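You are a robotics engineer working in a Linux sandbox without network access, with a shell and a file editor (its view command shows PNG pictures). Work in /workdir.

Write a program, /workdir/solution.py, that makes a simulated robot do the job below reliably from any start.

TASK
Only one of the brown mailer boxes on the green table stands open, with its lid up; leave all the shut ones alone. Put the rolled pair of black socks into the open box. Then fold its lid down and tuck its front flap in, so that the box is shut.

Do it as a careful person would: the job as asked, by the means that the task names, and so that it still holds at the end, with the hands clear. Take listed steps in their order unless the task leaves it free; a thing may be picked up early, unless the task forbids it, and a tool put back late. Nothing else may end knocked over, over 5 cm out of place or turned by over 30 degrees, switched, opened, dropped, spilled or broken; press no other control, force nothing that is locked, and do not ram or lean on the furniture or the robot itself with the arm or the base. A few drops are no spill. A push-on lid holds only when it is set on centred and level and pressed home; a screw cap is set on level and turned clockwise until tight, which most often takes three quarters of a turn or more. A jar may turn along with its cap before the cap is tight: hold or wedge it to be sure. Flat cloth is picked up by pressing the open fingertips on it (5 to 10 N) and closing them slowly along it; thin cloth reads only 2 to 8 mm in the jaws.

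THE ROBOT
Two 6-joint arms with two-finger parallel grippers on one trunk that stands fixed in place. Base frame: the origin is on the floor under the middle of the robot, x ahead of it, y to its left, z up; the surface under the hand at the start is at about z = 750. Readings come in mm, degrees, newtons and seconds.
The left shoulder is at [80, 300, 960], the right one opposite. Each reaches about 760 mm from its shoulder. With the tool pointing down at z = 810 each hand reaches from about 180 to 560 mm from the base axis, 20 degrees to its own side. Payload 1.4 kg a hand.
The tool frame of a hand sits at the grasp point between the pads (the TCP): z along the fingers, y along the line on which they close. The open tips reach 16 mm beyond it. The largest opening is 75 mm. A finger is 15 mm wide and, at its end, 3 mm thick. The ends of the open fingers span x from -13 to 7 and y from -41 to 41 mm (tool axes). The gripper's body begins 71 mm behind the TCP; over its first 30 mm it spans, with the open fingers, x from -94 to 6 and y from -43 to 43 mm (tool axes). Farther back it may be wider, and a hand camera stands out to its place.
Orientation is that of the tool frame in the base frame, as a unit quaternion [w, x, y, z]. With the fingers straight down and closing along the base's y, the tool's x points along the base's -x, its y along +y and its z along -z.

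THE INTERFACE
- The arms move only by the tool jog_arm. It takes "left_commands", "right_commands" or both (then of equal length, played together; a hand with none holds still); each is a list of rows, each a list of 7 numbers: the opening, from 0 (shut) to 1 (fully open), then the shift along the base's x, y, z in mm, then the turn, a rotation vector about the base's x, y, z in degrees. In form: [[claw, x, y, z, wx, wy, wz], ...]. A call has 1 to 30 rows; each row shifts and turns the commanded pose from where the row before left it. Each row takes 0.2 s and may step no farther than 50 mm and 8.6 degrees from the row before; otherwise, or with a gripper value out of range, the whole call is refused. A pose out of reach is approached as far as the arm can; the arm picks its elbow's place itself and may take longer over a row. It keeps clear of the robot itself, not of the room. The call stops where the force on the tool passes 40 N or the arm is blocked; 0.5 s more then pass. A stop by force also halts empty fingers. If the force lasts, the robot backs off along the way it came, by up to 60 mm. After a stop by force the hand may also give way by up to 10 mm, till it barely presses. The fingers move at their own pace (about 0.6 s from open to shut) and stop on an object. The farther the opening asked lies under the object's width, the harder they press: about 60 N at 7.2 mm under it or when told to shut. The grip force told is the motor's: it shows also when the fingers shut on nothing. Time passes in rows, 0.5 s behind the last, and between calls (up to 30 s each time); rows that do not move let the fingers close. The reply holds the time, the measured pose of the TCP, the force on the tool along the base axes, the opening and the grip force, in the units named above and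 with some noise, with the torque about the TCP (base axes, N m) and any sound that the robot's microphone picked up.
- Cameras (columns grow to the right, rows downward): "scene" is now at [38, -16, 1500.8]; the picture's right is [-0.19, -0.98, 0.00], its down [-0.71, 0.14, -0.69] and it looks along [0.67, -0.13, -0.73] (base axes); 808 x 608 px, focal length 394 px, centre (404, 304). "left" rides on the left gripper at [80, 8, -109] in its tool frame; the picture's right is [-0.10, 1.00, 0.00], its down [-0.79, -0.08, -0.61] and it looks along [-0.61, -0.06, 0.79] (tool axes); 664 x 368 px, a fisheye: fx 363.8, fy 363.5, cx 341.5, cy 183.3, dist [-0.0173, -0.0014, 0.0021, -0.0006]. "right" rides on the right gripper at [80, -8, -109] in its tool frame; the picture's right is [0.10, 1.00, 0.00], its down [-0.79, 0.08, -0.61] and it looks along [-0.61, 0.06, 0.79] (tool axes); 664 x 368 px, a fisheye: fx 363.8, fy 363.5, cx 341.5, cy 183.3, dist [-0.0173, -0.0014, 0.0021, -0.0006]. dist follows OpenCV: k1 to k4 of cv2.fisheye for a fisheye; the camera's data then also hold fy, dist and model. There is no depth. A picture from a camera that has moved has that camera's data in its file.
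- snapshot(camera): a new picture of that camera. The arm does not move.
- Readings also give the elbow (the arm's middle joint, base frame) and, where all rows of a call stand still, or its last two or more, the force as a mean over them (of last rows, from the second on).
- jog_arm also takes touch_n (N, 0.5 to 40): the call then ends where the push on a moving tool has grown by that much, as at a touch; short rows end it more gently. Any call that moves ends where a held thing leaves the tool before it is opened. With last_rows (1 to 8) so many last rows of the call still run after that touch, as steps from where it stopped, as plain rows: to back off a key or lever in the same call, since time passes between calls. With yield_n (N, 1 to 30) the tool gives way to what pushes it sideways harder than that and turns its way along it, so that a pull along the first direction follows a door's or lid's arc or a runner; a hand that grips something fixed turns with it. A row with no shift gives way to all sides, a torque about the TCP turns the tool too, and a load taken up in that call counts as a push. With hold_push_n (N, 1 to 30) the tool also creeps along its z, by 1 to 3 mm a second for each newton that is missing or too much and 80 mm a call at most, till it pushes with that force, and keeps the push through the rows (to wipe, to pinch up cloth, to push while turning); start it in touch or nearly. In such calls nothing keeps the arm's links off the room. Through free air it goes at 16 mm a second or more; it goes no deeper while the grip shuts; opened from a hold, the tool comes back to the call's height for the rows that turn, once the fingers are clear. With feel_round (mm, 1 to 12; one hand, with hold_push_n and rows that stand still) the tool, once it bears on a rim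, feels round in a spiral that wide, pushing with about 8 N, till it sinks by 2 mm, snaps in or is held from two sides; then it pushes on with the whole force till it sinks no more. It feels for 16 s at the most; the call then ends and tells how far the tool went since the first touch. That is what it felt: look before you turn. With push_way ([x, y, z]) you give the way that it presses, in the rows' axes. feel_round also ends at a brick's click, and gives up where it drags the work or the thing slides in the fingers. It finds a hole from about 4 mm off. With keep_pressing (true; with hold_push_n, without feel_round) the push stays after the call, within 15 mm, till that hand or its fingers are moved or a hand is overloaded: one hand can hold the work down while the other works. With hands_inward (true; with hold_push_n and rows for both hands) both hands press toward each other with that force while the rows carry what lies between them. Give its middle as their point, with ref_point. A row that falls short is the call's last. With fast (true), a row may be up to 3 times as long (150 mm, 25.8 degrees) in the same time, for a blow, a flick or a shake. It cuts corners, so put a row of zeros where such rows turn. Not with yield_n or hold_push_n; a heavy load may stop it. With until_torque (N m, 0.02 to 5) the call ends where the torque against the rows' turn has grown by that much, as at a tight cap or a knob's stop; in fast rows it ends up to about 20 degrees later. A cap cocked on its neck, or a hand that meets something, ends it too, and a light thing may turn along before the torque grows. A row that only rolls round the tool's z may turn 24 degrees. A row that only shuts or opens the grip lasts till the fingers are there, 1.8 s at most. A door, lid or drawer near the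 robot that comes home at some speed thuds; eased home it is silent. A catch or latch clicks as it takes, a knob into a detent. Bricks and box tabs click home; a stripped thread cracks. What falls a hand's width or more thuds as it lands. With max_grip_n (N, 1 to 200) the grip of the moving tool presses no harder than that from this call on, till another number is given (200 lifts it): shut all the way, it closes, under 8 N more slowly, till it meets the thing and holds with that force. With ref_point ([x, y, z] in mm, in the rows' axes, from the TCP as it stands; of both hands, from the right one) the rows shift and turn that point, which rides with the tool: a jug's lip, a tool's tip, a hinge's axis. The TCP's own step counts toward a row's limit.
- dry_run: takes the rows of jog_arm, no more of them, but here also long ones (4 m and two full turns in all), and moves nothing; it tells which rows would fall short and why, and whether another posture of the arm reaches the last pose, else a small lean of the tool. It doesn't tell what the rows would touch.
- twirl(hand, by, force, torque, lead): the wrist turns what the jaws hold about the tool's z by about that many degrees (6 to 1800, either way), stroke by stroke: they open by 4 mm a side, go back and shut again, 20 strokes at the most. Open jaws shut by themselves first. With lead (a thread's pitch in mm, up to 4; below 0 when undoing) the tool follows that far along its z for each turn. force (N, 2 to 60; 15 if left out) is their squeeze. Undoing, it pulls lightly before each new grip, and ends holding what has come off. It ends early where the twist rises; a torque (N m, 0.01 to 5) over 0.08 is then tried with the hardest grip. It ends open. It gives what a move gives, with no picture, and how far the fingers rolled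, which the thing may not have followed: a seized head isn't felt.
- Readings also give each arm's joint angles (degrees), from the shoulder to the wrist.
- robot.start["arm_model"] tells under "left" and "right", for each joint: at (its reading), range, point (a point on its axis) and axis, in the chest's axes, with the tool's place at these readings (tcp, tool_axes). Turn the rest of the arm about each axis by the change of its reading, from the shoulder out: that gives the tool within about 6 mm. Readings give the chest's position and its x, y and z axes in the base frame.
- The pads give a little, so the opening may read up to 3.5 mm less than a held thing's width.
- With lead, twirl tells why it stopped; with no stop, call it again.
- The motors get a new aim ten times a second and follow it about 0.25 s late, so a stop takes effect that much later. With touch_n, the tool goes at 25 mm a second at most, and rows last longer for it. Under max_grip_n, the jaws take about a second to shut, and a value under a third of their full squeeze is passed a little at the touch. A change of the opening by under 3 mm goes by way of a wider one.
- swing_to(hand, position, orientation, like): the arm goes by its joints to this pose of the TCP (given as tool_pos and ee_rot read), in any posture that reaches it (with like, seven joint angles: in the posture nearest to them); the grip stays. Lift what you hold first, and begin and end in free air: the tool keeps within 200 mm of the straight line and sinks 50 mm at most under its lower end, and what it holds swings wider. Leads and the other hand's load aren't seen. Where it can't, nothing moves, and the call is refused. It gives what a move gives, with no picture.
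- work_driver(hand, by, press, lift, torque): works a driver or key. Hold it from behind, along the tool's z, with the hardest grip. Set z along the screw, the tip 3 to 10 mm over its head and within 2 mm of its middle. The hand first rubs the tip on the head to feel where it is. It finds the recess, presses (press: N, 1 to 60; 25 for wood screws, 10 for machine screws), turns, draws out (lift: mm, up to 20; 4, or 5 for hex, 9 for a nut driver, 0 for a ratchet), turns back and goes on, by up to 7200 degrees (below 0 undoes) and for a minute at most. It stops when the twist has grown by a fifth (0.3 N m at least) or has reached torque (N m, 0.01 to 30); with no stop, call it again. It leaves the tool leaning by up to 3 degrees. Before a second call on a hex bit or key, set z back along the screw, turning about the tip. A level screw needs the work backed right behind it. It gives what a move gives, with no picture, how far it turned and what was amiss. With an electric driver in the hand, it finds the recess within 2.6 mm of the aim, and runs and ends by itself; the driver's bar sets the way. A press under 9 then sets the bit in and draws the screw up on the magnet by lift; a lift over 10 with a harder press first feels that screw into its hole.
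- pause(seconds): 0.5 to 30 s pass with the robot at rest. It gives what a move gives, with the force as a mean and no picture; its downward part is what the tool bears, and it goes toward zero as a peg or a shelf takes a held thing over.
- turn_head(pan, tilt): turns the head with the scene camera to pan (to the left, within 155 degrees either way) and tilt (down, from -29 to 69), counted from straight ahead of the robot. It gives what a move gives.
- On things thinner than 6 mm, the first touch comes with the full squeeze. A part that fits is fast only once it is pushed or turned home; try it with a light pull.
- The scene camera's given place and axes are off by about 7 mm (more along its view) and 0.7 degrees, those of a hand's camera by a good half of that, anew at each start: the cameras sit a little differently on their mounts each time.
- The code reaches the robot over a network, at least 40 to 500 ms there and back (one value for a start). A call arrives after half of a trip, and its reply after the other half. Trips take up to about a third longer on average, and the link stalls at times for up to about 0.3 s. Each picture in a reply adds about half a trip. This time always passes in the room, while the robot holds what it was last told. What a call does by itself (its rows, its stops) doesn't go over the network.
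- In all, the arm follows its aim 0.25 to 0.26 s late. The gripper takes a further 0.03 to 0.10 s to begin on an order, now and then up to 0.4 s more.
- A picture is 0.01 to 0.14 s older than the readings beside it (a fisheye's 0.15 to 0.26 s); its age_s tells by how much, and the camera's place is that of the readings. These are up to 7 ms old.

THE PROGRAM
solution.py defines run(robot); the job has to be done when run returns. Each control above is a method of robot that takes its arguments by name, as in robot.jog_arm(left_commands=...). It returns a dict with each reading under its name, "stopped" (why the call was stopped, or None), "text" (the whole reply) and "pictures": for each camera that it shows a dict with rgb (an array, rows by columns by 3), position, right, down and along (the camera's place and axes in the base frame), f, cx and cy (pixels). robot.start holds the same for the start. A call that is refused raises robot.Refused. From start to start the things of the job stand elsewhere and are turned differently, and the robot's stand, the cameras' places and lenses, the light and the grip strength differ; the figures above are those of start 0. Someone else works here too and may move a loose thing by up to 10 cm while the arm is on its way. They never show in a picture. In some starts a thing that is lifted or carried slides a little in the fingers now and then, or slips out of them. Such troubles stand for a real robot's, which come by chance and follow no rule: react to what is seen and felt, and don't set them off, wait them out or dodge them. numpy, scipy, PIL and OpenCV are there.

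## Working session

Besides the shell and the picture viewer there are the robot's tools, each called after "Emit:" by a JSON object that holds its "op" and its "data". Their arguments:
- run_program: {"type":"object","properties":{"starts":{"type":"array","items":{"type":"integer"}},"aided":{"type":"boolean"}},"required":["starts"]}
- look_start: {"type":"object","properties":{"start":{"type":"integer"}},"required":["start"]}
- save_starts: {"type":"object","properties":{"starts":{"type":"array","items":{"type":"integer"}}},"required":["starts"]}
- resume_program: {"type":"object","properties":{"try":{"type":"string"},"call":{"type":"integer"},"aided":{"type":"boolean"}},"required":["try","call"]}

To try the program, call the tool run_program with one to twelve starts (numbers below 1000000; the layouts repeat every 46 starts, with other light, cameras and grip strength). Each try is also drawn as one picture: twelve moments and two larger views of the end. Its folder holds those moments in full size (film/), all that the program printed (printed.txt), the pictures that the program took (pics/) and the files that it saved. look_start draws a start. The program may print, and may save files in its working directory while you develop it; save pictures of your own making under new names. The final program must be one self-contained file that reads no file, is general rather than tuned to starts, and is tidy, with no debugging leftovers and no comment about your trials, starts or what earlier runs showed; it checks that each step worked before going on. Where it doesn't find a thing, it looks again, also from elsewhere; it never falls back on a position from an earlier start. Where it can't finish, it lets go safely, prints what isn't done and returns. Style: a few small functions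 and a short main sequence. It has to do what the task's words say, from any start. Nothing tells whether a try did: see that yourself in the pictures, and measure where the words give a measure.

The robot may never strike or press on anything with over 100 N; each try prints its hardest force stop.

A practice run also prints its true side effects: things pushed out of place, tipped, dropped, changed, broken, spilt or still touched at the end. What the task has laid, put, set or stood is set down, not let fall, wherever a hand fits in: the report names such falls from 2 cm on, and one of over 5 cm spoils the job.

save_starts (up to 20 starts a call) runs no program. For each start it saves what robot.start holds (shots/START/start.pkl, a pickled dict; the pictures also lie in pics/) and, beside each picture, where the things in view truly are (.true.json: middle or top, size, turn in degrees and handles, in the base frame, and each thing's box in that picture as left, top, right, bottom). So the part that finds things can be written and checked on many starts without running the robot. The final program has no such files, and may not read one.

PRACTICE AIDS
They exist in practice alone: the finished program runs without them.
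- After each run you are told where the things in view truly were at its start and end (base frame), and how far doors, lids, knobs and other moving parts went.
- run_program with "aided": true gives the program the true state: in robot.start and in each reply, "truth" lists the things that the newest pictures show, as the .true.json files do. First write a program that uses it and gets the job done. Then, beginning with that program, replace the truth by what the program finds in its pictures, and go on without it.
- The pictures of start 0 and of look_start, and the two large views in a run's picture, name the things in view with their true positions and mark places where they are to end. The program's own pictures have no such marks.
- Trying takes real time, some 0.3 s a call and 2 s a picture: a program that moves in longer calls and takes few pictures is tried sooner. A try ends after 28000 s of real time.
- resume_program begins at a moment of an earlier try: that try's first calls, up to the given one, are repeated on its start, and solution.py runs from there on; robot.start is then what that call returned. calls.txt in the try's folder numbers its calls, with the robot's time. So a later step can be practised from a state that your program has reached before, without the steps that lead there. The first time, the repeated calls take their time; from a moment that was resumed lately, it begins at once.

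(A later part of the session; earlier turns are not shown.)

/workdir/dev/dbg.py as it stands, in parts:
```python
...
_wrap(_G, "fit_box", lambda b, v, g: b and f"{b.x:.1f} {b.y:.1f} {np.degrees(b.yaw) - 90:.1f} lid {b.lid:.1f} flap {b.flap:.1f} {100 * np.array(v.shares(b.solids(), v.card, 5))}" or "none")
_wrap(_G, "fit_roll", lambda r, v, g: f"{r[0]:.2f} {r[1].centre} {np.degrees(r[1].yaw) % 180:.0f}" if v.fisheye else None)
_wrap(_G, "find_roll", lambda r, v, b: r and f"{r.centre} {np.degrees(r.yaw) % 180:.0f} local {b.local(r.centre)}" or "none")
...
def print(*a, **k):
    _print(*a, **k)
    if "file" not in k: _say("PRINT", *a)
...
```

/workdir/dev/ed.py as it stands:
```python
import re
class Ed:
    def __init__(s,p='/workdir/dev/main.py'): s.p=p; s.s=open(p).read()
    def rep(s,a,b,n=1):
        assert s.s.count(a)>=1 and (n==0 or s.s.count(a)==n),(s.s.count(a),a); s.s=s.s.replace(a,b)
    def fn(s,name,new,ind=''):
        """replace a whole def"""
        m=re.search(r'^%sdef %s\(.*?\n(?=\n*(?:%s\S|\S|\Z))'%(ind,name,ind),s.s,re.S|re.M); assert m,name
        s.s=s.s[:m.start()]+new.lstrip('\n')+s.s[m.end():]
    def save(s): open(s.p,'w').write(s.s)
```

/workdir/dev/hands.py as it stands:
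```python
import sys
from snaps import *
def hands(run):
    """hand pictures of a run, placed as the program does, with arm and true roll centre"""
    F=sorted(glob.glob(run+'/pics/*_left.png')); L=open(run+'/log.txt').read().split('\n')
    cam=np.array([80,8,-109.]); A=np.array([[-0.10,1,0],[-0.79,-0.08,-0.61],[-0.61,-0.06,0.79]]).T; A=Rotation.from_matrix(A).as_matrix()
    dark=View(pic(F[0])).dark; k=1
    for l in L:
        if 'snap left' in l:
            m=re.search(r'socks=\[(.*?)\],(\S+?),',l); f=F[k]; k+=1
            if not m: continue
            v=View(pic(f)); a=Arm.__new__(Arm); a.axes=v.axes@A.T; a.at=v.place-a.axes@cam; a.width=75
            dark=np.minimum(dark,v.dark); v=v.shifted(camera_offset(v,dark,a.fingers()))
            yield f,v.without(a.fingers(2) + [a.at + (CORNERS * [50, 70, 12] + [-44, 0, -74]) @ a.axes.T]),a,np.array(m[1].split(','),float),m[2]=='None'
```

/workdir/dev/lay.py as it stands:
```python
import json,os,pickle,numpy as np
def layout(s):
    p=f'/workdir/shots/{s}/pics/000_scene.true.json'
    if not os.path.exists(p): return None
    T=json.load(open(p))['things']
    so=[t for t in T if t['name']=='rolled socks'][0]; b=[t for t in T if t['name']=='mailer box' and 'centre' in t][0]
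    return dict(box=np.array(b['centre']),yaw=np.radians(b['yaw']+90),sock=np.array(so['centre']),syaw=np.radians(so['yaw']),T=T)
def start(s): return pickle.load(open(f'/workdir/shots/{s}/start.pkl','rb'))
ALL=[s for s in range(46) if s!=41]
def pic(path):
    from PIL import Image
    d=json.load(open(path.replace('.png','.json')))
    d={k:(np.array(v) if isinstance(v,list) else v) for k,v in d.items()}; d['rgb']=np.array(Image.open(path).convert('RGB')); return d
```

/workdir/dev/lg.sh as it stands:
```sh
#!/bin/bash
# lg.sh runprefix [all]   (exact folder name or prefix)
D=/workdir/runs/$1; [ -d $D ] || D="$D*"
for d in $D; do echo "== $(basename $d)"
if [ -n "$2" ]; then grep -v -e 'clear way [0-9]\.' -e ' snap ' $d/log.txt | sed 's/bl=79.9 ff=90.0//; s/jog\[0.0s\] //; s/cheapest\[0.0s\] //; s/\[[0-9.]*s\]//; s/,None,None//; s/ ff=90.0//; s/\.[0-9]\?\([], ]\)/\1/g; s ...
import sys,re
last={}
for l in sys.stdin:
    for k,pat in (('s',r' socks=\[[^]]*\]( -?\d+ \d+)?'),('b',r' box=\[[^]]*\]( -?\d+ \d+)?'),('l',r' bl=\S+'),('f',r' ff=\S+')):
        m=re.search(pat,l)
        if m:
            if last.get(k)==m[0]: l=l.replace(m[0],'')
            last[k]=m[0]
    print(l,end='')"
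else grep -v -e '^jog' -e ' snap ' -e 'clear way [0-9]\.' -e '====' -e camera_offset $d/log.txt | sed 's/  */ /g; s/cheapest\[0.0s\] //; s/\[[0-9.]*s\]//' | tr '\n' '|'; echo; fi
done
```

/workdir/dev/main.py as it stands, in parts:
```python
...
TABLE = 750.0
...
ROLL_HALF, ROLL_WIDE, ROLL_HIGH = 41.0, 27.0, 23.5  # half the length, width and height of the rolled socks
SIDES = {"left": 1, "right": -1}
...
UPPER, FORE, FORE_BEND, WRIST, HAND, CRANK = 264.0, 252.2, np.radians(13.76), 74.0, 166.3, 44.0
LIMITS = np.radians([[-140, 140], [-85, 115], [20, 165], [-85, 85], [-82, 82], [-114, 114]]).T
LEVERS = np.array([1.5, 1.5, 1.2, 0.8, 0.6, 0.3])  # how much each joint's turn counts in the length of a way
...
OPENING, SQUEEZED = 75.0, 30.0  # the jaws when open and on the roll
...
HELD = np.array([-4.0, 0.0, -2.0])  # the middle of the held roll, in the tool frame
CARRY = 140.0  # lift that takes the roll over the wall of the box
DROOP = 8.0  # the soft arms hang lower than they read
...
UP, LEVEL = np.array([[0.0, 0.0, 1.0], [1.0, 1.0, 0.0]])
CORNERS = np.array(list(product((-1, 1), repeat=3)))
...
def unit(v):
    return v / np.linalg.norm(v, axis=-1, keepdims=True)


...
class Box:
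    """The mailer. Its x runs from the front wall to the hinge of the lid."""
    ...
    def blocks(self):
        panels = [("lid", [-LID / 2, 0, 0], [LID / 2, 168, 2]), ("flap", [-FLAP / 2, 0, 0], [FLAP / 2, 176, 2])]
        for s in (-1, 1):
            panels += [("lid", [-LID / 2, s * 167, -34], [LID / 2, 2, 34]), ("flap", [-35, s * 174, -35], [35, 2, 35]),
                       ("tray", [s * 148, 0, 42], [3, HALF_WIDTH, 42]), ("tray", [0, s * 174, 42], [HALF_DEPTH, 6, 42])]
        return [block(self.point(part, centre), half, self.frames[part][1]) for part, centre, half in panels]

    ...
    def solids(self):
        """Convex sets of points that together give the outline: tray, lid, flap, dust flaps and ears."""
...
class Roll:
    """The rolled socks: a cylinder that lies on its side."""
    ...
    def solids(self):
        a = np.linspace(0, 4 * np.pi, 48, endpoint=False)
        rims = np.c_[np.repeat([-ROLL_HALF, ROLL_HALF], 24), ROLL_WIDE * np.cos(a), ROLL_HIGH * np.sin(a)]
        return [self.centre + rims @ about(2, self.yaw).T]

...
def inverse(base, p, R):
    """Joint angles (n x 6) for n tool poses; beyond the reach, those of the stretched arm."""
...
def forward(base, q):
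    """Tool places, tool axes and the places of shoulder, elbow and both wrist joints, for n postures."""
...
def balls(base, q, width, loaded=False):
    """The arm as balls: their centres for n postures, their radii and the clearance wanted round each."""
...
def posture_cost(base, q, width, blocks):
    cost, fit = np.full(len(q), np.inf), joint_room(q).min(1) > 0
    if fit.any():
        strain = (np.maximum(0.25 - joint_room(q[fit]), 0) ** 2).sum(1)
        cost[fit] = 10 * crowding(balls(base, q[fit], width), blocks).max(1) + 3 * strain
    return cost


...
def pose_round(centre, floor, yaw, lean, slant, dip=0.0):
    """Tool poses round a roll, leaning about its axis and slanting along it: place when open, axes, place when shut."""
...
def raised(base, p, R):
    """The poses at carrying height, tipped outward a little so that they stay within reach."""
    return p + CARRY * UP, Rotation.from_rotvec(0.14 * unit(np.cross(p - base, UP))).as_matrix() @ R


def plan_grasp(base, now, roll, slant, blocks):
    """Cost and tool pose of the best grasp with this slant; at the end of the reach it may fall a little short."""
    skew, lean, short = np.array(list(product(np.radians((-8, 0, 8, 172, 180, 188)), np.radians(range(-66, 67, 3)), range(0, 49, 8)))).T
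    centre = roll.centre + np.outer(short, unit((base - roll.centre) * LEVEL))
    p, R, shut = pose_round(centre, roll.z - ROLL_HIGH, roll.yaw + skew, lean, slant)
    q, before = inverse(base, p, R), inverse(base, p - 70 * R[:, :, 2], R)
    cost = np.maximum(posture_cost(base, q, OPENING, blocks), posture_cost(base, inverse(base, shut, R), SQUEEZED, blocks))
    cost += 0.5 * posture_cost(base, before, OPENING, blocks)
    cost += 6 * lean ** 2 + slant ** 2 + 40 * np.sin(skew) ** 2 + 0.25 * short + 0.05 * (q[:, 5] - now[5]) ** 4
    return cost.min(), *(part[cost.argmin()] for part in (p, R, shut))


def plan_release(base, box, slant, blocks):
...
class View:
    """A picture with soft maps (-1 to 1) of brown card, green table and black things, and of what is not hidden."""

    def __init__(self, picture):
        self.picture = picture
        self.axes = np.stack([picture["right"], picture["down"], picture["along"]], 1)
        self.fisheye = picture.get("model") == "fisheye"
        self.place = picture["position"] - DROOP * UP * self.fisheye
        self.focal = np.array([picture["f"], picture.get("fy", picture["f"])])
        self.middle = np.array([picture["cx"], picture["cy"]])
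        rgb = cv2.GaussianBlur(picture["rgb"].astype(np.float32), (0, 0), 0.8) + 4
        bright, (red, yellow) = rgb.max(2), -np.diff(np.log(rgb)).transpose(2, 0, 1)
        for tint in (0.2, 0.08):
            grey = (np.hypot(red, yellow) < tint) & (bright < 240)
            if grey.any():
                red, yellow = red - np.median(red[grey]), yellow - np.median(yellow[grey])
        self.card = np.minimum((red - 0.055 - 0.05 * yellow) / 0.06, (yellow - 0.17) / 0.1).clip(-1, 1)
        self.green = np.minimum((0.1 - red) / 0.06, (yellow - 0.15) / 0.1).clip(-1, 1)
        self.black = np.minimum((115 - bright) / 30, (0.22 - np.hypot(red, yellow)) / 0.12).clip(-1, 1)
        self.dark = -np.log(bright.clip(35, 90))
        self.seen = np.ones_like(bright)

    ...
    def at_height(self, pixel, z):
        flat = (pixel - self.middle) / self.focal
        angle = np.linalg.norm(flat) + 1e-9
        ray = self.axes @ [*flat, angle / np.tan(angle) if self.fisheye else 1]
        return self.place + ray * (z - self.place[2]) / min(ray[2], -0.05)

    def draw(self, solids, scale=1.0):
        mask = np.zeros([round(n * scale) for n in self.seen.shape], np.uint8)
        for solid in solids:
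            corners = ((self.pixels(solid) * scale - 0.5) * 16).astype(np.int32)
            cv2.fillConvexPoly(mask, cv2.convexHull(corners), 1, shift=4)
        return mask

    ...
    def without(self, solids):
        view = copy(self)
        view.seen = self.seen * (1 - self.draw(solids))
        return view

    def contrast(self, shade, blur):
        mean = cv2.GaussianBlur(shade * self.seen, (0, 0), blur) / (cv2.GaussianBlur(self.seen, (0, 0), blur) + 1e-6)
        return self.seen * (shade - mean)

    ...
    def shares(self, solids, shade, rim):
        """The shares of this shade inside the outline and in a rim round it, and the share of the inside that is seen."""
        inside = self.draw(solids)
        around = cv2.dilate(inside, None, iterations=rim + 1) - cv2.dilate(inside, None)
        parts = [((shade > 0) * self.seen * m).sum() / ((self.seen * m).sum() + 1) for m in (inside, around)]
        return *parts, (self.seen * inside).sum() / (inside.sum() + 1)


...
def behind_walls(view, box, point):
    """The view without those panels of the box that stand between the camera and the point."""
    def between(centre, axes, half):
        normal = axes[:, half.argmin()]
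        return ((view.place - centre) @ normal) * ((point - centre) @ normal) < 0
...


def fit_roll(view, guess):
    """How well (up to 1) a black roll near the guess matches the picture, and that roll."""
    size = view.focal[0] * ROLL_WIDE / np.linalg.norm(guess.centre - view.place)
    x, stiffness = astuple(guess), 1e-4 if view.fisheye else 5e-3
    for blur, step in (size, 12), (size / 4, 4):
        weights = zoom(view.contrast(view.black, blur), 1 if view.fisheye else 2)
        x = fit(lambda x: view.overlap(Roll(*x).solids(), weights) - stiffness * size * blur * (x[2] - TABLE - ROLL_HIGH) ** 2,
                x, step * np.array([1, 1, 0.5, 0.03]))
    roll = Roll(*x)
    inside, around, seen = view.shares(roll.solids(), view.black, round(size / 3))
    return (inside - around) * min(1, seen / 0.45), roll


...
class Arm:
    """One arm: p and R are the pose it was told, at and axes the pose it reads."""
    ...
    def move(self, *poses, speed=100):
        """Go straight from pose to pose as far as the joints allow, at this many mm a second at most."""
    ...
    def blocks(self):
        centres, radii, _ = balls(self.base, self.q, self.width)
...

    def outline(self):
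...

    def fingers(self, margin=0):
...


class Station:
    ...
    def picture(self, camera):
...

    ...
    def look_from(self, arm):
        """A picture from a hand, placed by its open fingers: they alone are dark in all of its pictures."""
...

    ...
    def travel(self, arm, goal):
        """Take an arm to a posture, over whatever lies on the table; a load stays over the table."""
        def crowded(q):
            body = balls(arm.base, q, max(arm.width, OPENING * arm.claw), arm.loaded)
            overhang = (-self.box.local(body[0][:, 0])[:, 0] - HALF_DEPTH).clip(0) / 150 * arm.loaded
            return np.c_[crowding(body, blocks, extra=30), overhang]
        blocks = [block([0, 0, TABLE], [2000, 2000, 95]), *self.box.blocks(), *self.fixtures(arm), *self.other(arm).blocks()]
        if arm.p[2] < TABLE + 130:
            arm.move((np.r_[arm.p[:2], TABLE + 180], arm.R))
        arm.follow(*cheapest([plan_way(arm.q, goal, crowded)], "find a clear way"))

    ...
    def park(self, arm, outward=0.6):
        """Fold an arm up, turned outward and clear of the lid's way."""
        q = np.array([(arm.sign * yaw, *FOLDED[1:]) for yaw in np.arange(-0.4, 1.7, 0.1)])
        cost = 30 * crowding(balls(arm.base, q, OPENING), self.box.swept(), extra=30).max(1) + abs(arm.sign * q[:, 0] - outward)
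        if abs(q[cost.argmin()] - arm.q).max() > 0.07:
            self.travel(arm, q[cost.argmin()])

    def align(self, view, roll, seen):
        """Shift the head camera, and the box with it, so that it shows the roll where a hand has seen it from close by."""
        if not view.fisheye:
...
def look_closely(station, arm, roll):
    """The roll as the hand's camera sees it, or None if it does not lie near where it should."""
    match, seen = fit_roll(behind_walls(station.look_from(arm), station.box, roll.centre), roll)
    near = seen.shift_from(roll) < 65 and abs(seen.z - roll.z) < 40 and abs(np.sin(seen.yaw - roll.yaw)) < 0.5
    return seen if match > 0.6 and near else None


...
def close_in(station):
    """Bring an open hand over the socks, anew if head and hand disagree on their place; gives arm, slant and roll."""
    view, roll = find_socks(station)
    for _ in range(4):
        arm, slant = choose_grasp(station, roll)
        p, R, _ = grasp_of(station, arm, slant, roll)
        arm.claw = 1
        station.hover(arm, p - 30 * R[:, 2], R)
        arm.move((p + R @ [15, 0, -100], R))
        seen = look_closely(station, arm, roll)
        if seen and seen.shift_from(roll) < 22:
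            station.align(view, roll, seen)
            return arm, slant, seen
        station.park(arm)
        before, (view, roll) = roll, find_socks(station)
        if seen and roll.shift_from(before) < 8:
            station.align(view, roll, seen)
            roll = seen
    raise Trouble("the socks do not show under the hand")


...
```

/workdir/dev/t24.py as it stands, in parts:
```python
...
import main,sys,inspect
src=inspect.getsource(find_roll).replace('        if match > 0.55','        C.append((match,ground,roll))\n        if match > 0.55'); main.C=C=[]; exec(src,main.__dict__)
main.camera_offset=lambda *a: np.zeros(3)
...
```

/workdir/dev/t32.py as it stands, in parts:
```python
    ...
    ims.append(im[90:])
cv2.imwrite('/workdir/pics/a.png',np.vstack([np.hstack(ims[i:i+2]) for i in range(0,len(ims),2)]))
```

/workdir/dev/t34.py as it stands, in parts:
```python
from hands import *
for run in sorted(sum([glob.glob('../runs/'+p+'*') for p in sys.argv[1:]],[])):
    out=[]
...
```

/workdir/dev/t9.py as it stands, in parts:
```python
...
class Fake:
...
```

```bash
cd /workdir/dev; cat > t30.py <<'E'
from hands import *
run='../runs/'+sys.argv[1]; want=sys.argv[2:]
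ims=[]
for f,v,a,t,aw in hands(run):
    if f[-12:-9] not in want: continue
    m,r=fit_roll(v,Roll(*t,np.arctan2(-a.axes[0,1],a.axes[1,1]))); print(f[-12:-9],m,v.shares(r.solids(),v.black,14))
    for im in v.picture['rgb'][:,:,::-1].copy(),np.dstack([(v.black*v.seen+1)*127]*3).astype(np.uint8):
        cs,_=cv2.findContours(v.draw(r.solids()),cv2.RETR_LIST,cv2.CHAIN_APPROX_NONE); cv2.drawContours(im,cs,-1,(0,0,255),1)
        cv2.putText(im,f[-12:-9],(175,20),0,0.7,(255,255,0),2)
        ims.append(im[:280,170:510])
while len(ims)%4: ims.append(ims[0]*0)
cv2.imwrite('/workdir/pics/a.png',np.vstack([np.hstack(ims[i:i+4]) for i in range(0,len(ims),4)]))
E
python3 t30.py 019_start42 028 044 112 161
```

```text
028 0.64543337 (np.float32(0.8225448), np.float32(0.17711145), np.float64(0.992051312320466))
044 0.68481696 (np.float32(0.932336), np.float32(0.24232325), np.float64(0.7665316429059919))
112 0.67181695 (np.float32(0.9671382), np.float32(0.29532126), np.float64(0.9999137484905986))
161 0.75610745 (np.float32(0.9348631), np.float32(0.18179168), np.float64(0.9999569485104185))
```

View /workdir/pics/a.png

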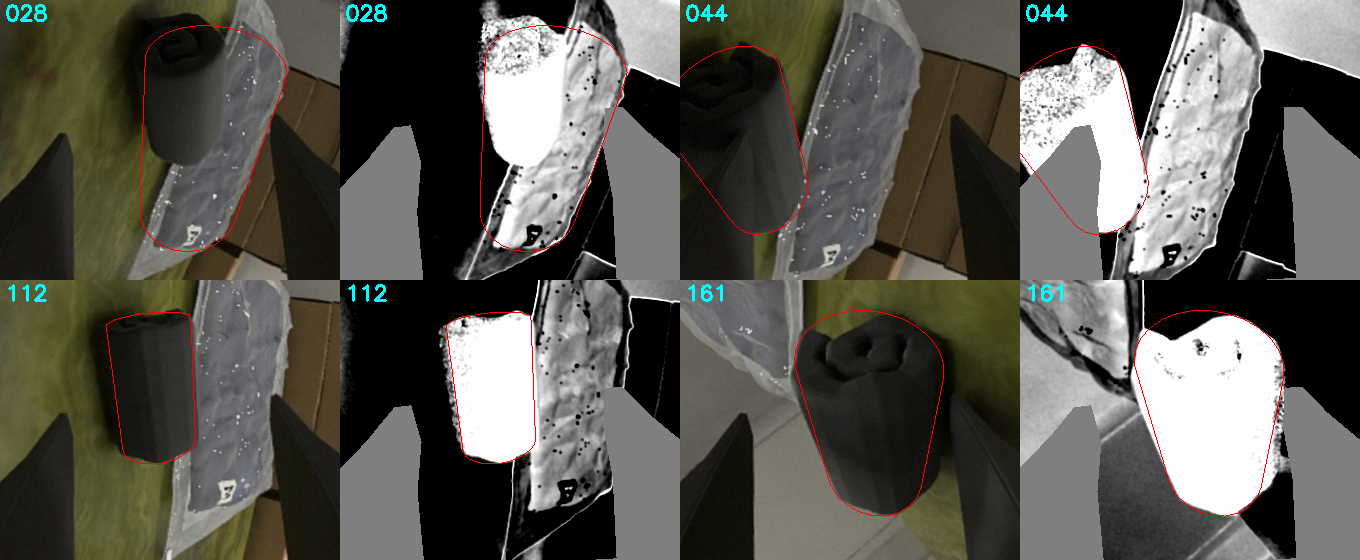

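```bash
cd /workdir/dev; cat > t35.py <<'E'
from hands import *
def st(v,r):
    b=(cv2.GaussianBlur(v.picture['rgb'].astype(np.float32),(0,0),0.8)+4).max(2)
    m=cv2.erode(v.draw(r.solids()),None,iterations=3 if v.fisheye else 1)*v.seen>0
    m&=(v.green<0)&(v.card<0)
    return [np.median(b[v.green>0.5]),*np.percentile(b[m],[50,90,98])]
S=[];H=[];R=[]
for s in range(60):
    L=layout(s)
    if not L: continue
    P=start(s); r=lambda:0; r.start=P; a=Arm(r,'left'); box=Box(*L['box'][:2],L['yaw'])
    for cam,out in (('scene',S),('left',H)):
        v=View(P['pictures'][cam]); v=v.without(a.outline() if cam=='scene' else a.fingers(2)+[a.at + (CORNERS * [50, 70, 12] + [-44, 0, -74]) @ a.axes.T])
        g=Roll(*L['sock'],L['syaw'])
        if (v.draw(g.solids())*v.seen).sum()<300: continue
        m,r_=max((fit_roll(behind_walls(v,box,g.centre),Roll(*L['sock'],y)) for y in (0,1,2)),key=lambda f:f[0])
        if m>0.7: out.append([s,*st(v,r_)])
for run in sorted(glob.glob('../runs/01[589]*')):
    for f,v,a,t,aw in list(hands(run))[:8:2]:
        m,r=fit_roll(v,Roll(*t,np.arctan2(-a.axes[0,1],a.axes[1,1])))
        if m>0.7: R.append([int(run.split('start')[1]),*st(v,r)])
for n,A in (('scene',S),('hand0',H),('runs',R)):
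    A=np.array(A); print(n,len(A),'green',np.percentile(A[:,1],[0,50,100]))
    for k in (2,3,4): print('  abs',np.percentile(A[:,k],[0,50,100]),'rel',100*np.percentile(A[:,k]/A[:,1],[0,10,50,90,100]),'rel med',100*np.percentile(A[:,k]/A[:,2],[0,50,90,100]))
E
python3 t35.py
```

```text
scene 59 green [ 84.6  97.2 127.4]
  abs [43.7 54.6 80.5] rel [40.4 49.1 54.8 63.3 65.5] rel med [100. 100. 100. 100.]
  abs [48.5 68.2 97.3] rel [44.6 59.4 69.6 73.6 77.2] rel med [108.2 123.9 136.9 169.2]
  abs [ 58.6  73.9 108.5] rel [53.9 67.9 74.7 85.  87.4] rel med [113.7 136.3 148.1 195.3]
hand0 17 green [ 72.8 101.5 126.9]
  abs [43.2 60.  76.1] rel [41.6 42.5 59.1 69.9 78.4] rel med [100. 100. 100. 100.]
  abs [61.  75.3 95.8] rel [52.  65.2 74.5 85.6 89.7] rel med [110.8 125.8 151.5 158. ]
  abs [ 66.6  82.5 117.1] rel [ 59.2  75.   82.1  92.3 103.8] rel med [118.  139.2 173.4 193.8]
runs 23 green [ 53.9  88.  173.8]
  abs [15.5 43.1 67.3] rel [21.5 26.  47.7 60.4 62.8] rel med [100. 100. 100. 100.]
  abs [ 44.4  71.1 103.2] rel [ 29.2  54.6  86.8 112.9 132.1] rel med [114.  153.4 340.  549.6]
  abs [ 54.9  84.1 126.3] rel [ 36.1  59.4 102.2 142.3 166.8] rel med [126.4 179.2 374.1 647.1]
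```

```bash
cd /workdir/dev; cat > e10.py <<'E'
from ed import *
e=Ed()
e.rep('''        self.black = np.minimum((115 - bright) / 30, (0.22 - np.hypot(red, yellow)) / 0.12).clip(-1, 1)
''','''        self.blacks = [np.minimum(4 - 4 * bright / top, (0.22 - np.hypot(red, yellow)) / 0.12).clip(-1, 1) for top in (118, 80)]
''')
e.rep('''brown card, green table and black things, and of what is not hidden."""''','''card, green table and black (in bright and in dim light), and of what is not hidden."""''')
e.rep('def fit_roll(view, guess):','def fit_roll(view, black, guess):')
e.rep('view.contrast(view.black, blur)','view.contrast(black, blur)')
e.rep('view.shares(roll.solids(), view.black,','view.shares(roll.solids(), black,')
e.fn('find_roll','''def roll_sized_blobs(view, black):
    """The places on the table of the black blobs that are about as large as the roll."""
    blobs = cv2.morphologyEx(((black > 0.3) * view.seen).astype(np.uint8), cv2.MORPH_OPEN, np.ones((5, 5)))
    _, _, stats, middles = cv2.connectedComponentsWithStats(blobs)
    for area, middle in zip(stats[1:, cv2.CC_STAT_AREA], middles[1:]):
        centre = view.at_height(middle, TABLE + ROLL_HIGH)
        if 0.2 < area / (view.draw(Roll(*centre, 0).solids()).sum() + 1) < 2.5:
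            yield centre


def find_roll(view, box):
    """The black blob on the table or in the box that looks most like the roll, or None."""
    found = [(0, None)]
    for black, centre in [(b, c) for b in view.blacks for c in roll_sized_blobs(view, b) if np.linalg.norm(c - box.origin) < 700]:
        part = behind_walls(view, box, centre)
        match, roll = max((fit_roll(part, black, Roll(*centre, yaw)) for yaw in (0, 1, 2)), key=lambda f: f[0])
        rim = cv2.morphologyEx(view.draw(roll.solids()), cv2.MORPH_GRADIENT, np.ones((21, 21))) > view.draw(roll.solids())
        ground = ((np.maximum(view.green, view.card) > 0) * view.seen)[rim].sum() / (rim.sum() + 1)
        if match > 0.55 and ground > 0.4:
            found.append((match + ground, roll))
    return max(found, key=lambda f: f[0])[1]
''')
e.rep('''    match, seen = fit_roll(behind_walls(station.look_from(arm), station.box, roll.centre), roll)
''','''    view = behind_walls(station.look_from(arm), station.box, roll.centre)
    match, seen = max((fit_roll(view, black, roll) for black in view.blacks), key=lambda f: f[0])
''')
e.rep('R @ [15, 0, -100]','R @ [25, 0, -100]')
e.save()
E
python3 e10.py
cat > t34.py <<'E'
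from hands import *
for run in sorted(sum([glob.glob('../runs/'+p+'*') for p in sys.argv[1:]],[])):
    out=[]
    for f,v,a,t,awake in hands(run):
        ray=unit(t-v.place); s=''
        for b in v.blacks:
            m,r=fit_roll(v,b,Roll(*t,np.arctan2(-a.axes[0,1],a.axes[1,1]))); s+=f"{(r.centre-t)@ray:.0f}m{m*100:.0f}/"
        out.append(s[:-1])
    print(run[8:],*out)
E
python3 t34.py 015 018 019; cat t24.py
```

```text
015_start12 -8m84/-3m91 -5m83/-5m88 6m97/7m96
015_start24 -4m89/9m84 -2m88/10m83 7m95/7m95
018_start15 2m88/4m80 3m90/2m63 2m94/3m79 -2m83/3m86 -6m87/-3m87 286m19/-214m0
018_start24 -1m91/12m82 10m90/18m81 9m87/9m83 7m87/5m88 -2m97/5m91
018_start27 -18m89/-3m88 -12m87/-2m90 3m89/9m89
018_start45 7m96/11m93 8m93/9m94 1m90/1m94 -17m98/-13m87
019_start14 12m92/18m65 14m93/19m67 8m92/9m66
019_start27 -3m93/17m97 -7m83/-4m90 -7m78/-3m88
019_start42 16m43/27m88 -73m66/-0m83 0m55/4m82 -15m68/-14m84 -16m82/-15m92 -15m71/-12m86 -11m69/-8m89 -5m97/2m93 -3m83/-1m93 -3m77/-0m92 -1m71/-0m91 -41m90/-36m92 -12m67/-14m93 -41m93/-34m91 -38m92/-32m91 -35m91/-27m91 -18m89/-8m88 -12m87/-8m89 -9m74/-8m86 -5m90/3m88 -14m93/-3m92 -3m87/1m89 -6m91/-0m84 -3m90/-2m89 -2m88/-1m88
019_start8 5m84/12m74 7m86/8m82 12m76/14m81 2m84/4m85 -5m79/7m84
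"""all roll candidates (match, ground) on saved starts and run pictures"""
from snaps import *
from t9 import Fake
import main,sys,inspect
src=inspect.getsource(find_roll).replace('        if match > 0.55','        C.append((match,ground,roll))\n        if match > 0.55'); main.C=C=[]; exec(src,main.__dict__)
main.camera_offset=lambda *a: np.zeros(3)
good=[];bad=[]
def test(name,v,b,t):
    C.clear(); r=main.find_roll(v,b)
    for m,g,c in C:
        (good if np.linalg.norm(c.centre-t)<55 else bad).append((round(float(m),2),round(float(g),2),name,c.centre[:2].astype(int).tolist()))
    if not r or np.linalg.norm(r.centre-t)>55: print('MISS',name,r and r.centre)
if sys.argv[1]=='s':
  for s in range(60):
    L=layout(s)
    if L: v=Station(Fake(start(s))).look(); test(s,v,fit_box(v,[Box(*L['box'][:2],L['yaw'])]),L['sock'])
else:
  for run in sum([sorted(glob.glob(f'../runs/{p}*')) for p in sys.argv[1:]],[]):
    for f,v,T in snaps(run):
        if T['lid']>40 and T['sock'][2]<800 and T['box'][0]<800: test(f[8:-10].replace('start','').replace('/pics',''),v,fit_box(v,[Box(*T['box'][:2],np.radians(T['box'][2]+90))]),T['sock'])
print(len(good),'good: lowest match',sorted(good)[:4],'lowest ground',sorted(good,key=lambda g:g[1])[:4]); print('bad',sorted(bad,key=lambda g:-min(g[0]-.55,g[1]-.4))[:4])
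```

```bash
cd /workdir/dev; export OMP_NUM_THREADS=1; (python3 t24.py s > /tmp/a.txt 2>&1 &); python3 t24.py 015 018 019 2>&1 | tail -5; sleep 20; cat /tmp/a.txt
```

```text
MISS 015_12/011 None
MISS 015_12/013 None
136 good: lowest match [(0.76, 0.72, '019_42/071', [829, 214]), (0.78, 0.98, '018_45/011', [510, 239]), (0.78, 1.0, '018_27/043', [809, 260]), (0.78, 1.0, '018_27/045', [810, 260])] lowest ground [(0.82, 0.7, '019_42/071', [830, 214]), (0.76, 0.72, '019_42/071', [829, 214]), (0.92, 0.86, '019_8/011', [751, 218]), (0.9, 0.86, '019_8/011', [751, 218])]
bad [(0.56, 0.43, '018_15/013', [1338, 49]), (0.51, 0.39, '015_12/013', [323, -366]), (0.51, 0.39, '015_12/016', [323, -365]), (0.5, 0.39, '015_12/011', [323, -365])]
118 good: lowest match [(0.48, 0.8, 51, [652, 268]), (0.7, 0.99, 3, [704, 243]), (0.73, 0.91, 26, [748, 247]), (0.75, 1.0, 21, [649, 208])] lowest ground [(0.9, 0.46, 31, [667, 330]), (0.87, 0.46, 31, [666, 329]), (0.96, 0.47, 19, [717, 345]), (0.77, 0.47, 39, [757, 381])]
bad [(0.52, 0.4, 39, [448, 229]), (0.58, 0.36, 7, [411, 171]), (0.58, 0.36, 23, [282, 10]), (0.55, 0.35, 10, [426, 235])]
```

```bash
cd /workdir/dev; cat > e11.py <<'E'
from ed import *
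e=Ed()
e.rep('found = [(0, None)]','found = [(1.1, None)]')
e.rep('[20, 165]','[30, 165]')
e.rep('''            self.travel(arm, q[cost.argmin()])
''','''            self.travel(arm, q[cost.argmin()])
        if np.linalg.norm(arm.at - arm.p) > 8:  # a folded arm reads close to its aim, unless a stop has shifted that
            arm.p, arm.R = arm.at, arm.axes
''')
e.fn('plan_grasp','''def plan_grasp(base, now, roll, slant, blocks):
    """Cost and tool pose of the best grasp with this slant; at the end of the reach it may fall a little short."""
    skew, lean, short = np.array(list(product(np.radians((-8, 0, 8, 172, 180, 188)), np.radians(range(-66, 67, 3)), range(0, 49, 8)))).T
    centre = roll.centre + np.outer(short, unit((base - roll.centre) * LEVEL))
    p, R, shut = pose_round(centre, roll.z - ROLL_HIGH, roll.yaw + skew, lean, slant)
    before, around, gripping = (inverse(base, place, R) for place in (p - 70 * R[:, :, 2], p, shut))
    stand = base - (roll.z - ROLL_HIGH - TABLE) * UP
    cost = np.maximum(posture_cost(stand, around, OPENING, blocks), posture_cost(stand, gripping, SQUEEZED, blocks))
    cost += 0.5 * posture_cost(stand, before, OPENING, blocks) + 6 * lean ** 2 + slant ** 2 + 40 * np.sin(skew) ** 2 + 0.25 * short
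    cost += (5 if forward(base, now)[0][0, 2] < TABLE + 170 else 0.05) * (around[:, 5] - now[5]) ** 4
    return cost.min(), *(part[cost.argmin()] for part in (p, R, shut))
''')
e.save()
E
python3 e11.py; ./lg.sh 019_start27 all | cut -c1-170 | sed -n 10,45p; ./lg.sh 018_start27 all | grep -o 'socks=.*' | tr '\n' ' '
```

```text
find_box ========
find_roll [772 273 773] 73 local [-16 394 23]
take the socks to the box 4.3
choose_grasp left -30
reach the socks 4.3
#12 l t=21 n=20 at=[751 259 954] err=[0 -2 5] 0 q=[-5 56 50 17 -21 -80] F=[3 0 0] w=75
#13 l t=22 n=6 at=[701 228 837] err=[0 1 -9] 1 q=[-9 55 71 7 -23 -83] F=[7 0 0] w=75 socks=[848 200 780] -101 0
fit_roll 0.00 [546 77 773] 40
#16 l t=25 n=5 at=[701 227 916] err=[0 1 -13] 1 q=[-9 50 62 21 -24 -83] F=[1 0 -2] w=75 socks=[850 198 780] -100 0
#17 l t=29 n=15 at=[235 418 979] err=[2 0 0] 0 q=[34 -14 114 69 -1 -1] F=[4 0 2] w=75
find_roll [836 205 773] 82 local [76 383 23]
take the socks to the box 17.0
choose_grasp left -12
reach the socks 17.0
#21 l t=39 n=32 at=[780 225 948] err=[-1 3 2] 0 q=[-6 59 61 -13 13 90] F=[-4 0 0] w=75
#22 l t=41 n=7 at=[727 258 825] err=[0 0 -6] 0 q=[-3 60 82 -27 17 92] F=[0 0 -1] w=75
fit_roll 0.87 [856 194 797] 76
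#25 l t=44 n=5 at=[726 259 918] err=[-1 0 -11] 1 q=[-3 48 81 -13 16 92] F=[0 0 -3] w=75
#27 l t=52 n=34 at=[236 418 979] err=[3 0 0] 0 q=[34 -14 114 68 0 0] F=[4 2 2] w=75
find_roll [836 205 772] 81 local [76 384 22]
align [19 -11 24]
take the socks to the box 23.7
choose_grasp left -24
reach the socks 23.7
#30 l t=60 n=28 at=[781 195 974] err=[-1 0 5] 0 q=[-7 58 57 -11 -10 -84] F=[0 0 2] w=75
#31 l t=62 n=7 at=[716 177 843] err=[0 1 -9] 1 q=[-10 57 83 -26 -13 -85] F=[2 0 0] w=75
fit_roll 0.85 [860 196 801] 84
align [4 2 3]
close_in ========
PRINT stow_socks: no hand can reach the socks
#34 l t=65 n=2 at=[680 174 850] err=[0 0 -8] 1 q=[-11 50 95 -30 -13 -85] F=[8 -1 -3] w=75
#35 l t=66 n=4 at=[678 175 919] err=[-2 0 -10] 1 q=[-11 40 94 -20 -13 -85] F=[0 0 -3] w=75
#36 l t=70 n=16 at=[235 418 979] err=[3 0 0] 0 q=[34 -14 114 68 0 -1] F=[2 0 0] w=75
let_go ========
find_roll [856 198 772] 82 local [76 384 22]
PRINT stow_socks: no hand can take the socks to the box
socks=[786 267 780] -108 0 socks=[807 261 776] socks=[817 258 777] socks=[817 257 777] 
```

```bash
cd /workdir/dev; sed -i 's/lambda r, v, g: f"{r\[0\]:.2f}/lambda r, v, k, g: f"{r[0]:.2f}/' dbg.py; cat sim.py
```

```text
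"""kinematic dry simulation of all planners with truth in place of vision:  python3 sim.py [noise_mm] [layouts...]"""
import sys,time,main,traceback
from main import *
from lay import *
np.set_printoptions(precision=1, suppress=True, linewidth=200)
class Sim:
    class Refused(Exception): pass
    def __init__(s,n,noise):
        s.start=start(n); L=layout(n); g=np.random.default_rng(n+int(time.time()))
        s.P={k:np.array(s.start[k+'_tool_pos']) for k in SIDES}; s.R={k:Rotation.from_quat(np.roll(s.start[k+'_ee_rot'],-1)) for k in SIDES}; s.W={k:75. for k in SIDES}
        s.box=Box(*(L['box'][:2]+noise*g.uniform(-1,1,2)),L['yaw']); s.roll=Roll(*(L['sock'][:2]+noise*g.uniform(-1,1,2)),773.5,L['syaw']); s.held=None; s.rows=0; s.stage=''; s.room={}; s.trav=False
    def rep(s):
        d=dict(s.start); d['stopped']=None; d['text']=''
        for k in SIDES: d[k+'_tool_pos']=s.P[k]; d[k+'_ee_rot']=np.roll(s.R[k].as_quat(),1); d[k+'_gripper_width']=s.W[k]
        return d
    def jog_arm(s,**kw):
        for k in SIDES:
            Q=[];base=np.array([60,300*SIDES[k],960.])
            for r in kw.get(k+'_commands',[]):
                assert np.linalg.norm(r[1:4])<=50 and np.linalg.norm(r[4:])<=8.6 and 0<=r[0]<=1
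                s.P[k]=s.P[k]+r[1:4]; s.R[k]=Rotation.from_rotvec(r[4:],degrees=True)*s.R[k]; s.W[k]=75*r[0]; s.rows+=1
                if r[0]==0 and s.stage=='stow_socks' and np.linalg.norm(s.P[k]-s.roll.centre)<30: s.held=k
                if s.held==k:
                    s.W[k]=max(28,s.W[k]); x=s.R[k].as_matrix()[:,1]; s.roll=Roll(*(s.P[k]-8*UP),np.arctan2(x[1],x[0])+np.pi/2)
                    if r[0]>0: s.held=None
                Q.append(inverse(base,s.P[k],s.R[k].as_matrix())[0])
            if Q and (s.trav or s.stage in('stow_socks','find_box')):
                c,r,w=balls(base-8*UP,np.array(Q),s.W[k]); room=500-np.sqrt(crowding((c+[0,0,1e4],r,0*w),[(a+[0,0,1e4],b,h) for a,b,h in s.box.blocks()],500).max())*508
                key='trav' if s.trav else 'pick'; s.room[key]=min(s.room.get(key,(999,)),(round(room),[f'{f.name}:{f.lineno}' for f in traceback.extract_stack() if f.name in ('close_in','pick_up','set_down','lay_in','stow_socks','find_box','fold_lid','tuck_flap')][-1]))
        return s.rep()
    def pause(s,seconds):
        if seconds>1: s.box=replace(s.box,lid=0,flap=80)
        return s.rep()
    def snapshot(s,camera): return s.start
    def turn_head(s,**k): return s.rep()
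log=[]
main.camera_offset=lambda *a: np.zeros(3)
main.fit_box=lambda v,g,*a,**k: replace(R.box,flap=0) if any(b.flap==0 for b in g) and R.stage=='tuck_flap' else R.box
main.find_roll=lambda *a:R.roll
main.fit_roll=lambda v,g:(1,g)
_c=main.cheapest
def ch(plans,what):
    plans=list(plans); c=min([p[0] for p in plans],default=np.inf); w=what.split()[0][:2]+'_'+what.split()[-1]
    if (w!='fi_way' or c>10) and (not log or not log[-1].startswith(w)): log.append(f'{w} {c:.1f}')
    r=_c(plans,what)
    for a in r:
        if isinstance(a,Arm): log.append(a.side[0].upper())
    return r
main.cheapest=ch
_t=Station.travel
def tr(*a,**k):
    R.trav=True
    try: _t(*a,**k)
    finally: R.trav=False
Station.travel=tr
_a=main.attempt
def at(step,*a): R.stage=step.__name__; return _a(step,*a)
main.attempt=at
main.print=lambda *a: None if 'is shut' in a[0] else log.append('!!'+' '.join(a))
if __name__=='__main__':
  for n in list(map(int,sys.argv[2:])) or ALL:
    R=Sim(n,float(sys.argv[1])); log.clear(); t=time.time(); main.run(R); print(n,' '.join(log),*[v for v in R.room.values() if v[0]<20],R.rows,f'{time.time()-t:.0f}s',flush=True)
```

```bash
cd /workdir/dev; export OMP_NUM_THREADS=1; sed -i 's/main.fit_roll=lambda v,g:(1,g)/main.fit_roll=lambda v,k,g:(1,g)/; s/if (w!=.fi_way. or c>10) and/if c>(10 if w=="fi_way" else 6) and/; s/        if isinstance(a,Arm): log.append(a.side\[0\].upper())/        pass/' sim.py; (python3 sim.py 0 $(seq 0 22) > /tmp/a.txt 2>&1 &); python3 sim.py 0 $(seq 23 40) 42 43 44 45 > /tmp/b.txt 2>&1; sleep 15; cat /tmp/a.txt /tmp/b.txt | tr '\n' ';'; cat main.py dbg.py > ../solution.py
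```

```text
0  379 11s;1  385 10s;2  (19, 'pick_up:719') 350 12s;3  338 10s;4  440 13s;5  (12, 'set_down:737') 293 9s;6 sw_down 7.9 (18, 'set_down:738') 344 11s;7  (4, 'stow_socks:760') 339 10s;8 ta_box 7.1 (4, 'set_down:735') 353 10s;9  (8, 'pick_up:719') 332 9s;10  (-5, 'stow_socks:760') (16, 'set_down:735') 363 9s;11  (13, 'close_in:689') 381 10s;12 re_flap 22.4 389 13s;13  353 12s;14  (19, 'set_down:737') 373 10s;15 ta_box 8.6 (9, 'set_down:735') 383 9s;16  (15, 'stow_socks:760') 362 11s;17  350 12s;18  354 10s;19  358 11s;20  (17, 'pick_up:720') 300 10s;21  312 9s;23  (15, 'set_down:737') 346 14s;24  365 10s;25  339 10s;26  (-12, 'close_in:689') 334 9s;27  (17, 'set_down:737') 389 10s;28  (15, 'set_down:737') 328 11s;29  391 12s;30  (0, 'stow_socks:760') (14, 'set_down:735') 378 10s;31  (12, 'find_box:633') 317 10s;32  (0, 'stow_socks:760') (18, 'set_down:738') 391 10s;33  (19, 'set_down:738') 321 10s;34  343 9s;35  (17, 'set_down:737') 351 11s;36  (16, 'stow_socks:760') 349 11s;37  341 10s;38  377 11s;39  (19, 'pick_up:719') 359 10s;40  319 10s;42  344 11s;43  (8, 'pick_up:720') 323 10s;44  (11, 'pick_up:719') 387 10s;45 sw_down 9.9 391 11s;
```

```bash
cd /workdir/dev; export OMP_NUM_THREADS=1; sed -n '689p;760p;735p;719p' main.py; cat > t36.py <<'E'
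import sim,sys,main
from sim import *
class S2(Sim):
    def jog_arm(s,**kw):
        P0=dict(s.P);R0=dict(s.R); r=super().jog_arm(**kw)
        for k in SIDES:
            rows=kw.get(k+'_commands')
            if not rows or s.stage not in ('stow_socks','find_box'): continue
            p,Rr=P0[k],R0[k]; Q=[inverse(np.array([60,300*SIDES[k],960.]),p,Rr.as_matrix())[0]]
            for x in rows: p=p+x[1:4]; Rr=Rotation.from_rotvec(x[4:],degrees=True)*Rr; Q.append(inverse(np.array([60,300*SIDES[k],960.]),p,Rr.as_matrix())[0])
            c,rad,w=balls(np.array([60,300*SIDES[k],952.]),np.array(Q),s.W[k])
            D=np.array([np.linalg.norm((abs((c-a)@b)-h).clip(0),axis=-1)-rad for a,b,h in s.box.blocks()])
            if D.min()<10:
                i=np.unravel_index(D.argmin(),D.shape); print([f'{f.name}:{f.lineno}' for f in traceback.extract_stack() if 'main.py' in f.filename][2:-1],'blk',i[0],'ball',i[2],D.min((0,2)).round().astype(int)[:14])
        return r
for n in map(int,sys.argv[1:]):
    sim.R=S2(n,0); print(n); main.run(sim.R)
E
python3 t36.py 7 10 26 30 32 8
```

```text
        arm.move((p + R @ [25, 0, -100], R))
        p, R, shut = arm.grasp = surround(station, arm, slant, roll)
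        arm.move((shut - 3 * UP, R), speed=40)
    station.park(arm)
7
['stow_socks:760', 'park:597', 'travel:586', 'move:501'] blk 4 ball 29 [26 14  6  2]
['stow_socks:760', 'park:597', 'travel:587', 'follow:507', 'move:501'] blk 4 ball 29 [  2  19  35  52  69  86 103 120 116 109 102  98  95  93]
10
26
['stow_socks:757', 'close_in:689', 'move:501'] blk 4 ball 29 [105  88  71  54  37  20   3 -12]
['stow_socks:758', 'pick_up:719', 'surround:707', 'settle:512', 'move:501'] blk 4 ball 29 [-12  -6   2  10  18  26  34  42]
30
['stow_socks:760', 'park:597', 'travel:586', 'move:501'] blk 4 ball 5 [52 35 16 -1]
['stow_socks:760', 'park:597', 'travel:587', 'follow:507', 'move:501'] blk 4 ball 5 [ -1  16  43  70  97 125 153 163 163 169 178 192 193 200]
32
8
['stow_socks:759', 'lay_in:752', 'set_down:735', 'move:501'] blk 4 ball 26 [13  9  7  6  4]
['stow_socks:759', 'lay_in:752', 'set_down:736', 'move:501'] blk 4 ball 26 [4 4]
['stow_socks:759', 'lay_in:752', 'set_down:737', 'grip:520'] blk 4 ball 26 [4 4 5 5 5 5 5 5 5 5 5 5 5 5]
['stow_socks:759', 'lay_in:752', 'set_down:738', 'move:501'] blk 4 ball 18 [ 5  3  5 12 21 24 29 36]
```

```bash
cd /workdir/dev; export OMP_NUM_THREADS=1; sed -i "s/,'ball',i\[2\],/,'ball',i[2],rad[i[2]],s.box.local(c[0,i[2]]),s.box.local(c[i[1],i[2]]),s.box.local(s.box.blocks()[i[0]][0]),/" t36.py; python3 t36.py 7 26 30 | cut -c30-; sed -n 68,80p main.py
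```

```text
, 'travel:586', 'move:501'] blk 4 ball 29 22.0 [-107.3 -112.5  114.2] [-149.7 -109.3  107.7] [-148.   -0.   42.] [26 14  6  2]
, 'travel:587', 'follow:507', 'move:501'] blk 4 ball 29 22.0 [-149.7 -109.3  107.7] [-149.7 -109.3  107.7] [-148.   -0.   42.] [  2  19  35  52  69  86 103 120 116 109 102  98  95  93]

689', 'move:501'] blk 4 ball 29 22.0 [-131.4  253.5  188. ] [-155.8  187.9   87.9] [-148.   -0.   42.] [105  88  71  54  37  20   3 -12]
19', 'surround:707', 'settle:512', 'move:501'] blk 4 ball 29 22.0 [-155.8  187.9   87.9] [-155.8  187.9   87.9] [-148.   -0.   42.] [-12  -6   2  10  18  26  34  42]

, 'travel:586', 'move:501'] blk 4 ball 29 22.0 [-114.9 -123.1  118.4] [-153.  -123.6  109.1] [-148.   -0.   42.] [24 14  7  3]
, 'travel:587', 'follow:507', 'move:501'] blk 4 ball 29 22.0 [-153.  -123.6  109.1] [-153.  -123.6  109.1] [-148.   -0.   42.] [  3  44  76 103 134 167 194 208 228 242 242 247 254 266]
        lid, flap = self.axes @ about(1, np.radians([self.lid, self.lid + self.flap - 90]))
        self.frames = {"tray": (self.origin, self.axes), "lid": (hinge, lid), "flap": (hinge - LID * lid[:, 0], flap)}

    def point(self, part, local):
        origin, axes = self.frames[part]
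        return origin + np.asarray(local, float) @ axes.T

    def inward(self, part):
        return -self.frames[part][1][:, 2]

    def local(self, point):
        return (point - self.origin) @ self.axes
```

```bash
cd /workdir/dev; export OMP_NUM_THREADS=1; cat > e12.py <<'E'
from ed import *
e=Ed()
e.rep('arm.move((np.r_[arm.p[:2], TABLE + 180], arm.R))','arm.move(raised(arm.base, np.r_[arm.p[:2], TABLE + 30], arm.R))')
e.rep('(p - 70 * R[:, :, 2], p, shut)','(p + R @ LOOKOUT, p, shut)')
e.rep('R @ [25, 0, -100]','R @ LOOKOUT')
e.rep('''CARRY = 140.0''','''LOOKOUT = np.array([22.0, 0.0, -95.0])  # from where the hand's camera sees a grasp's place whole, in its frame
CARRY = 140.0''')
e.save()
E
python3 e12.py; sed -i 's/v\[0\]<20/v[0]<12/' sim.py; (python3 sim.py 0 $(seq 0 22) > /tmp/a.txt 2>&1 &); python3 sim.py 0 $(seq 23 40) 42 43 44 45 > /tmp/b.txt 2>&1; sleep 25; cat /tmp/a.txt /tmp/b.txt | grep '[_(!]' | tr '\n' ';'; cat main.py dbg.py > ../solution.py
```

```text
6 sw_down 7.9 340 11s;8 ta_box 7.4 (2, 'set_down:736') 347 10s;9  (8, 'pick_up:720') 331 10s;12 re_flap 22.4 402 13s;13 fi_way 37.0 365 13s;15 ta_box 8.8 (9, 'set_down:736') 379 10s;31  (11, 'find_box:634') 319 10s;43  (8, 'pick_up:721') 324 9s;44  (11, 'pick_up:720') 378 9s;45 sw_down 9.9 399 11s;
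```

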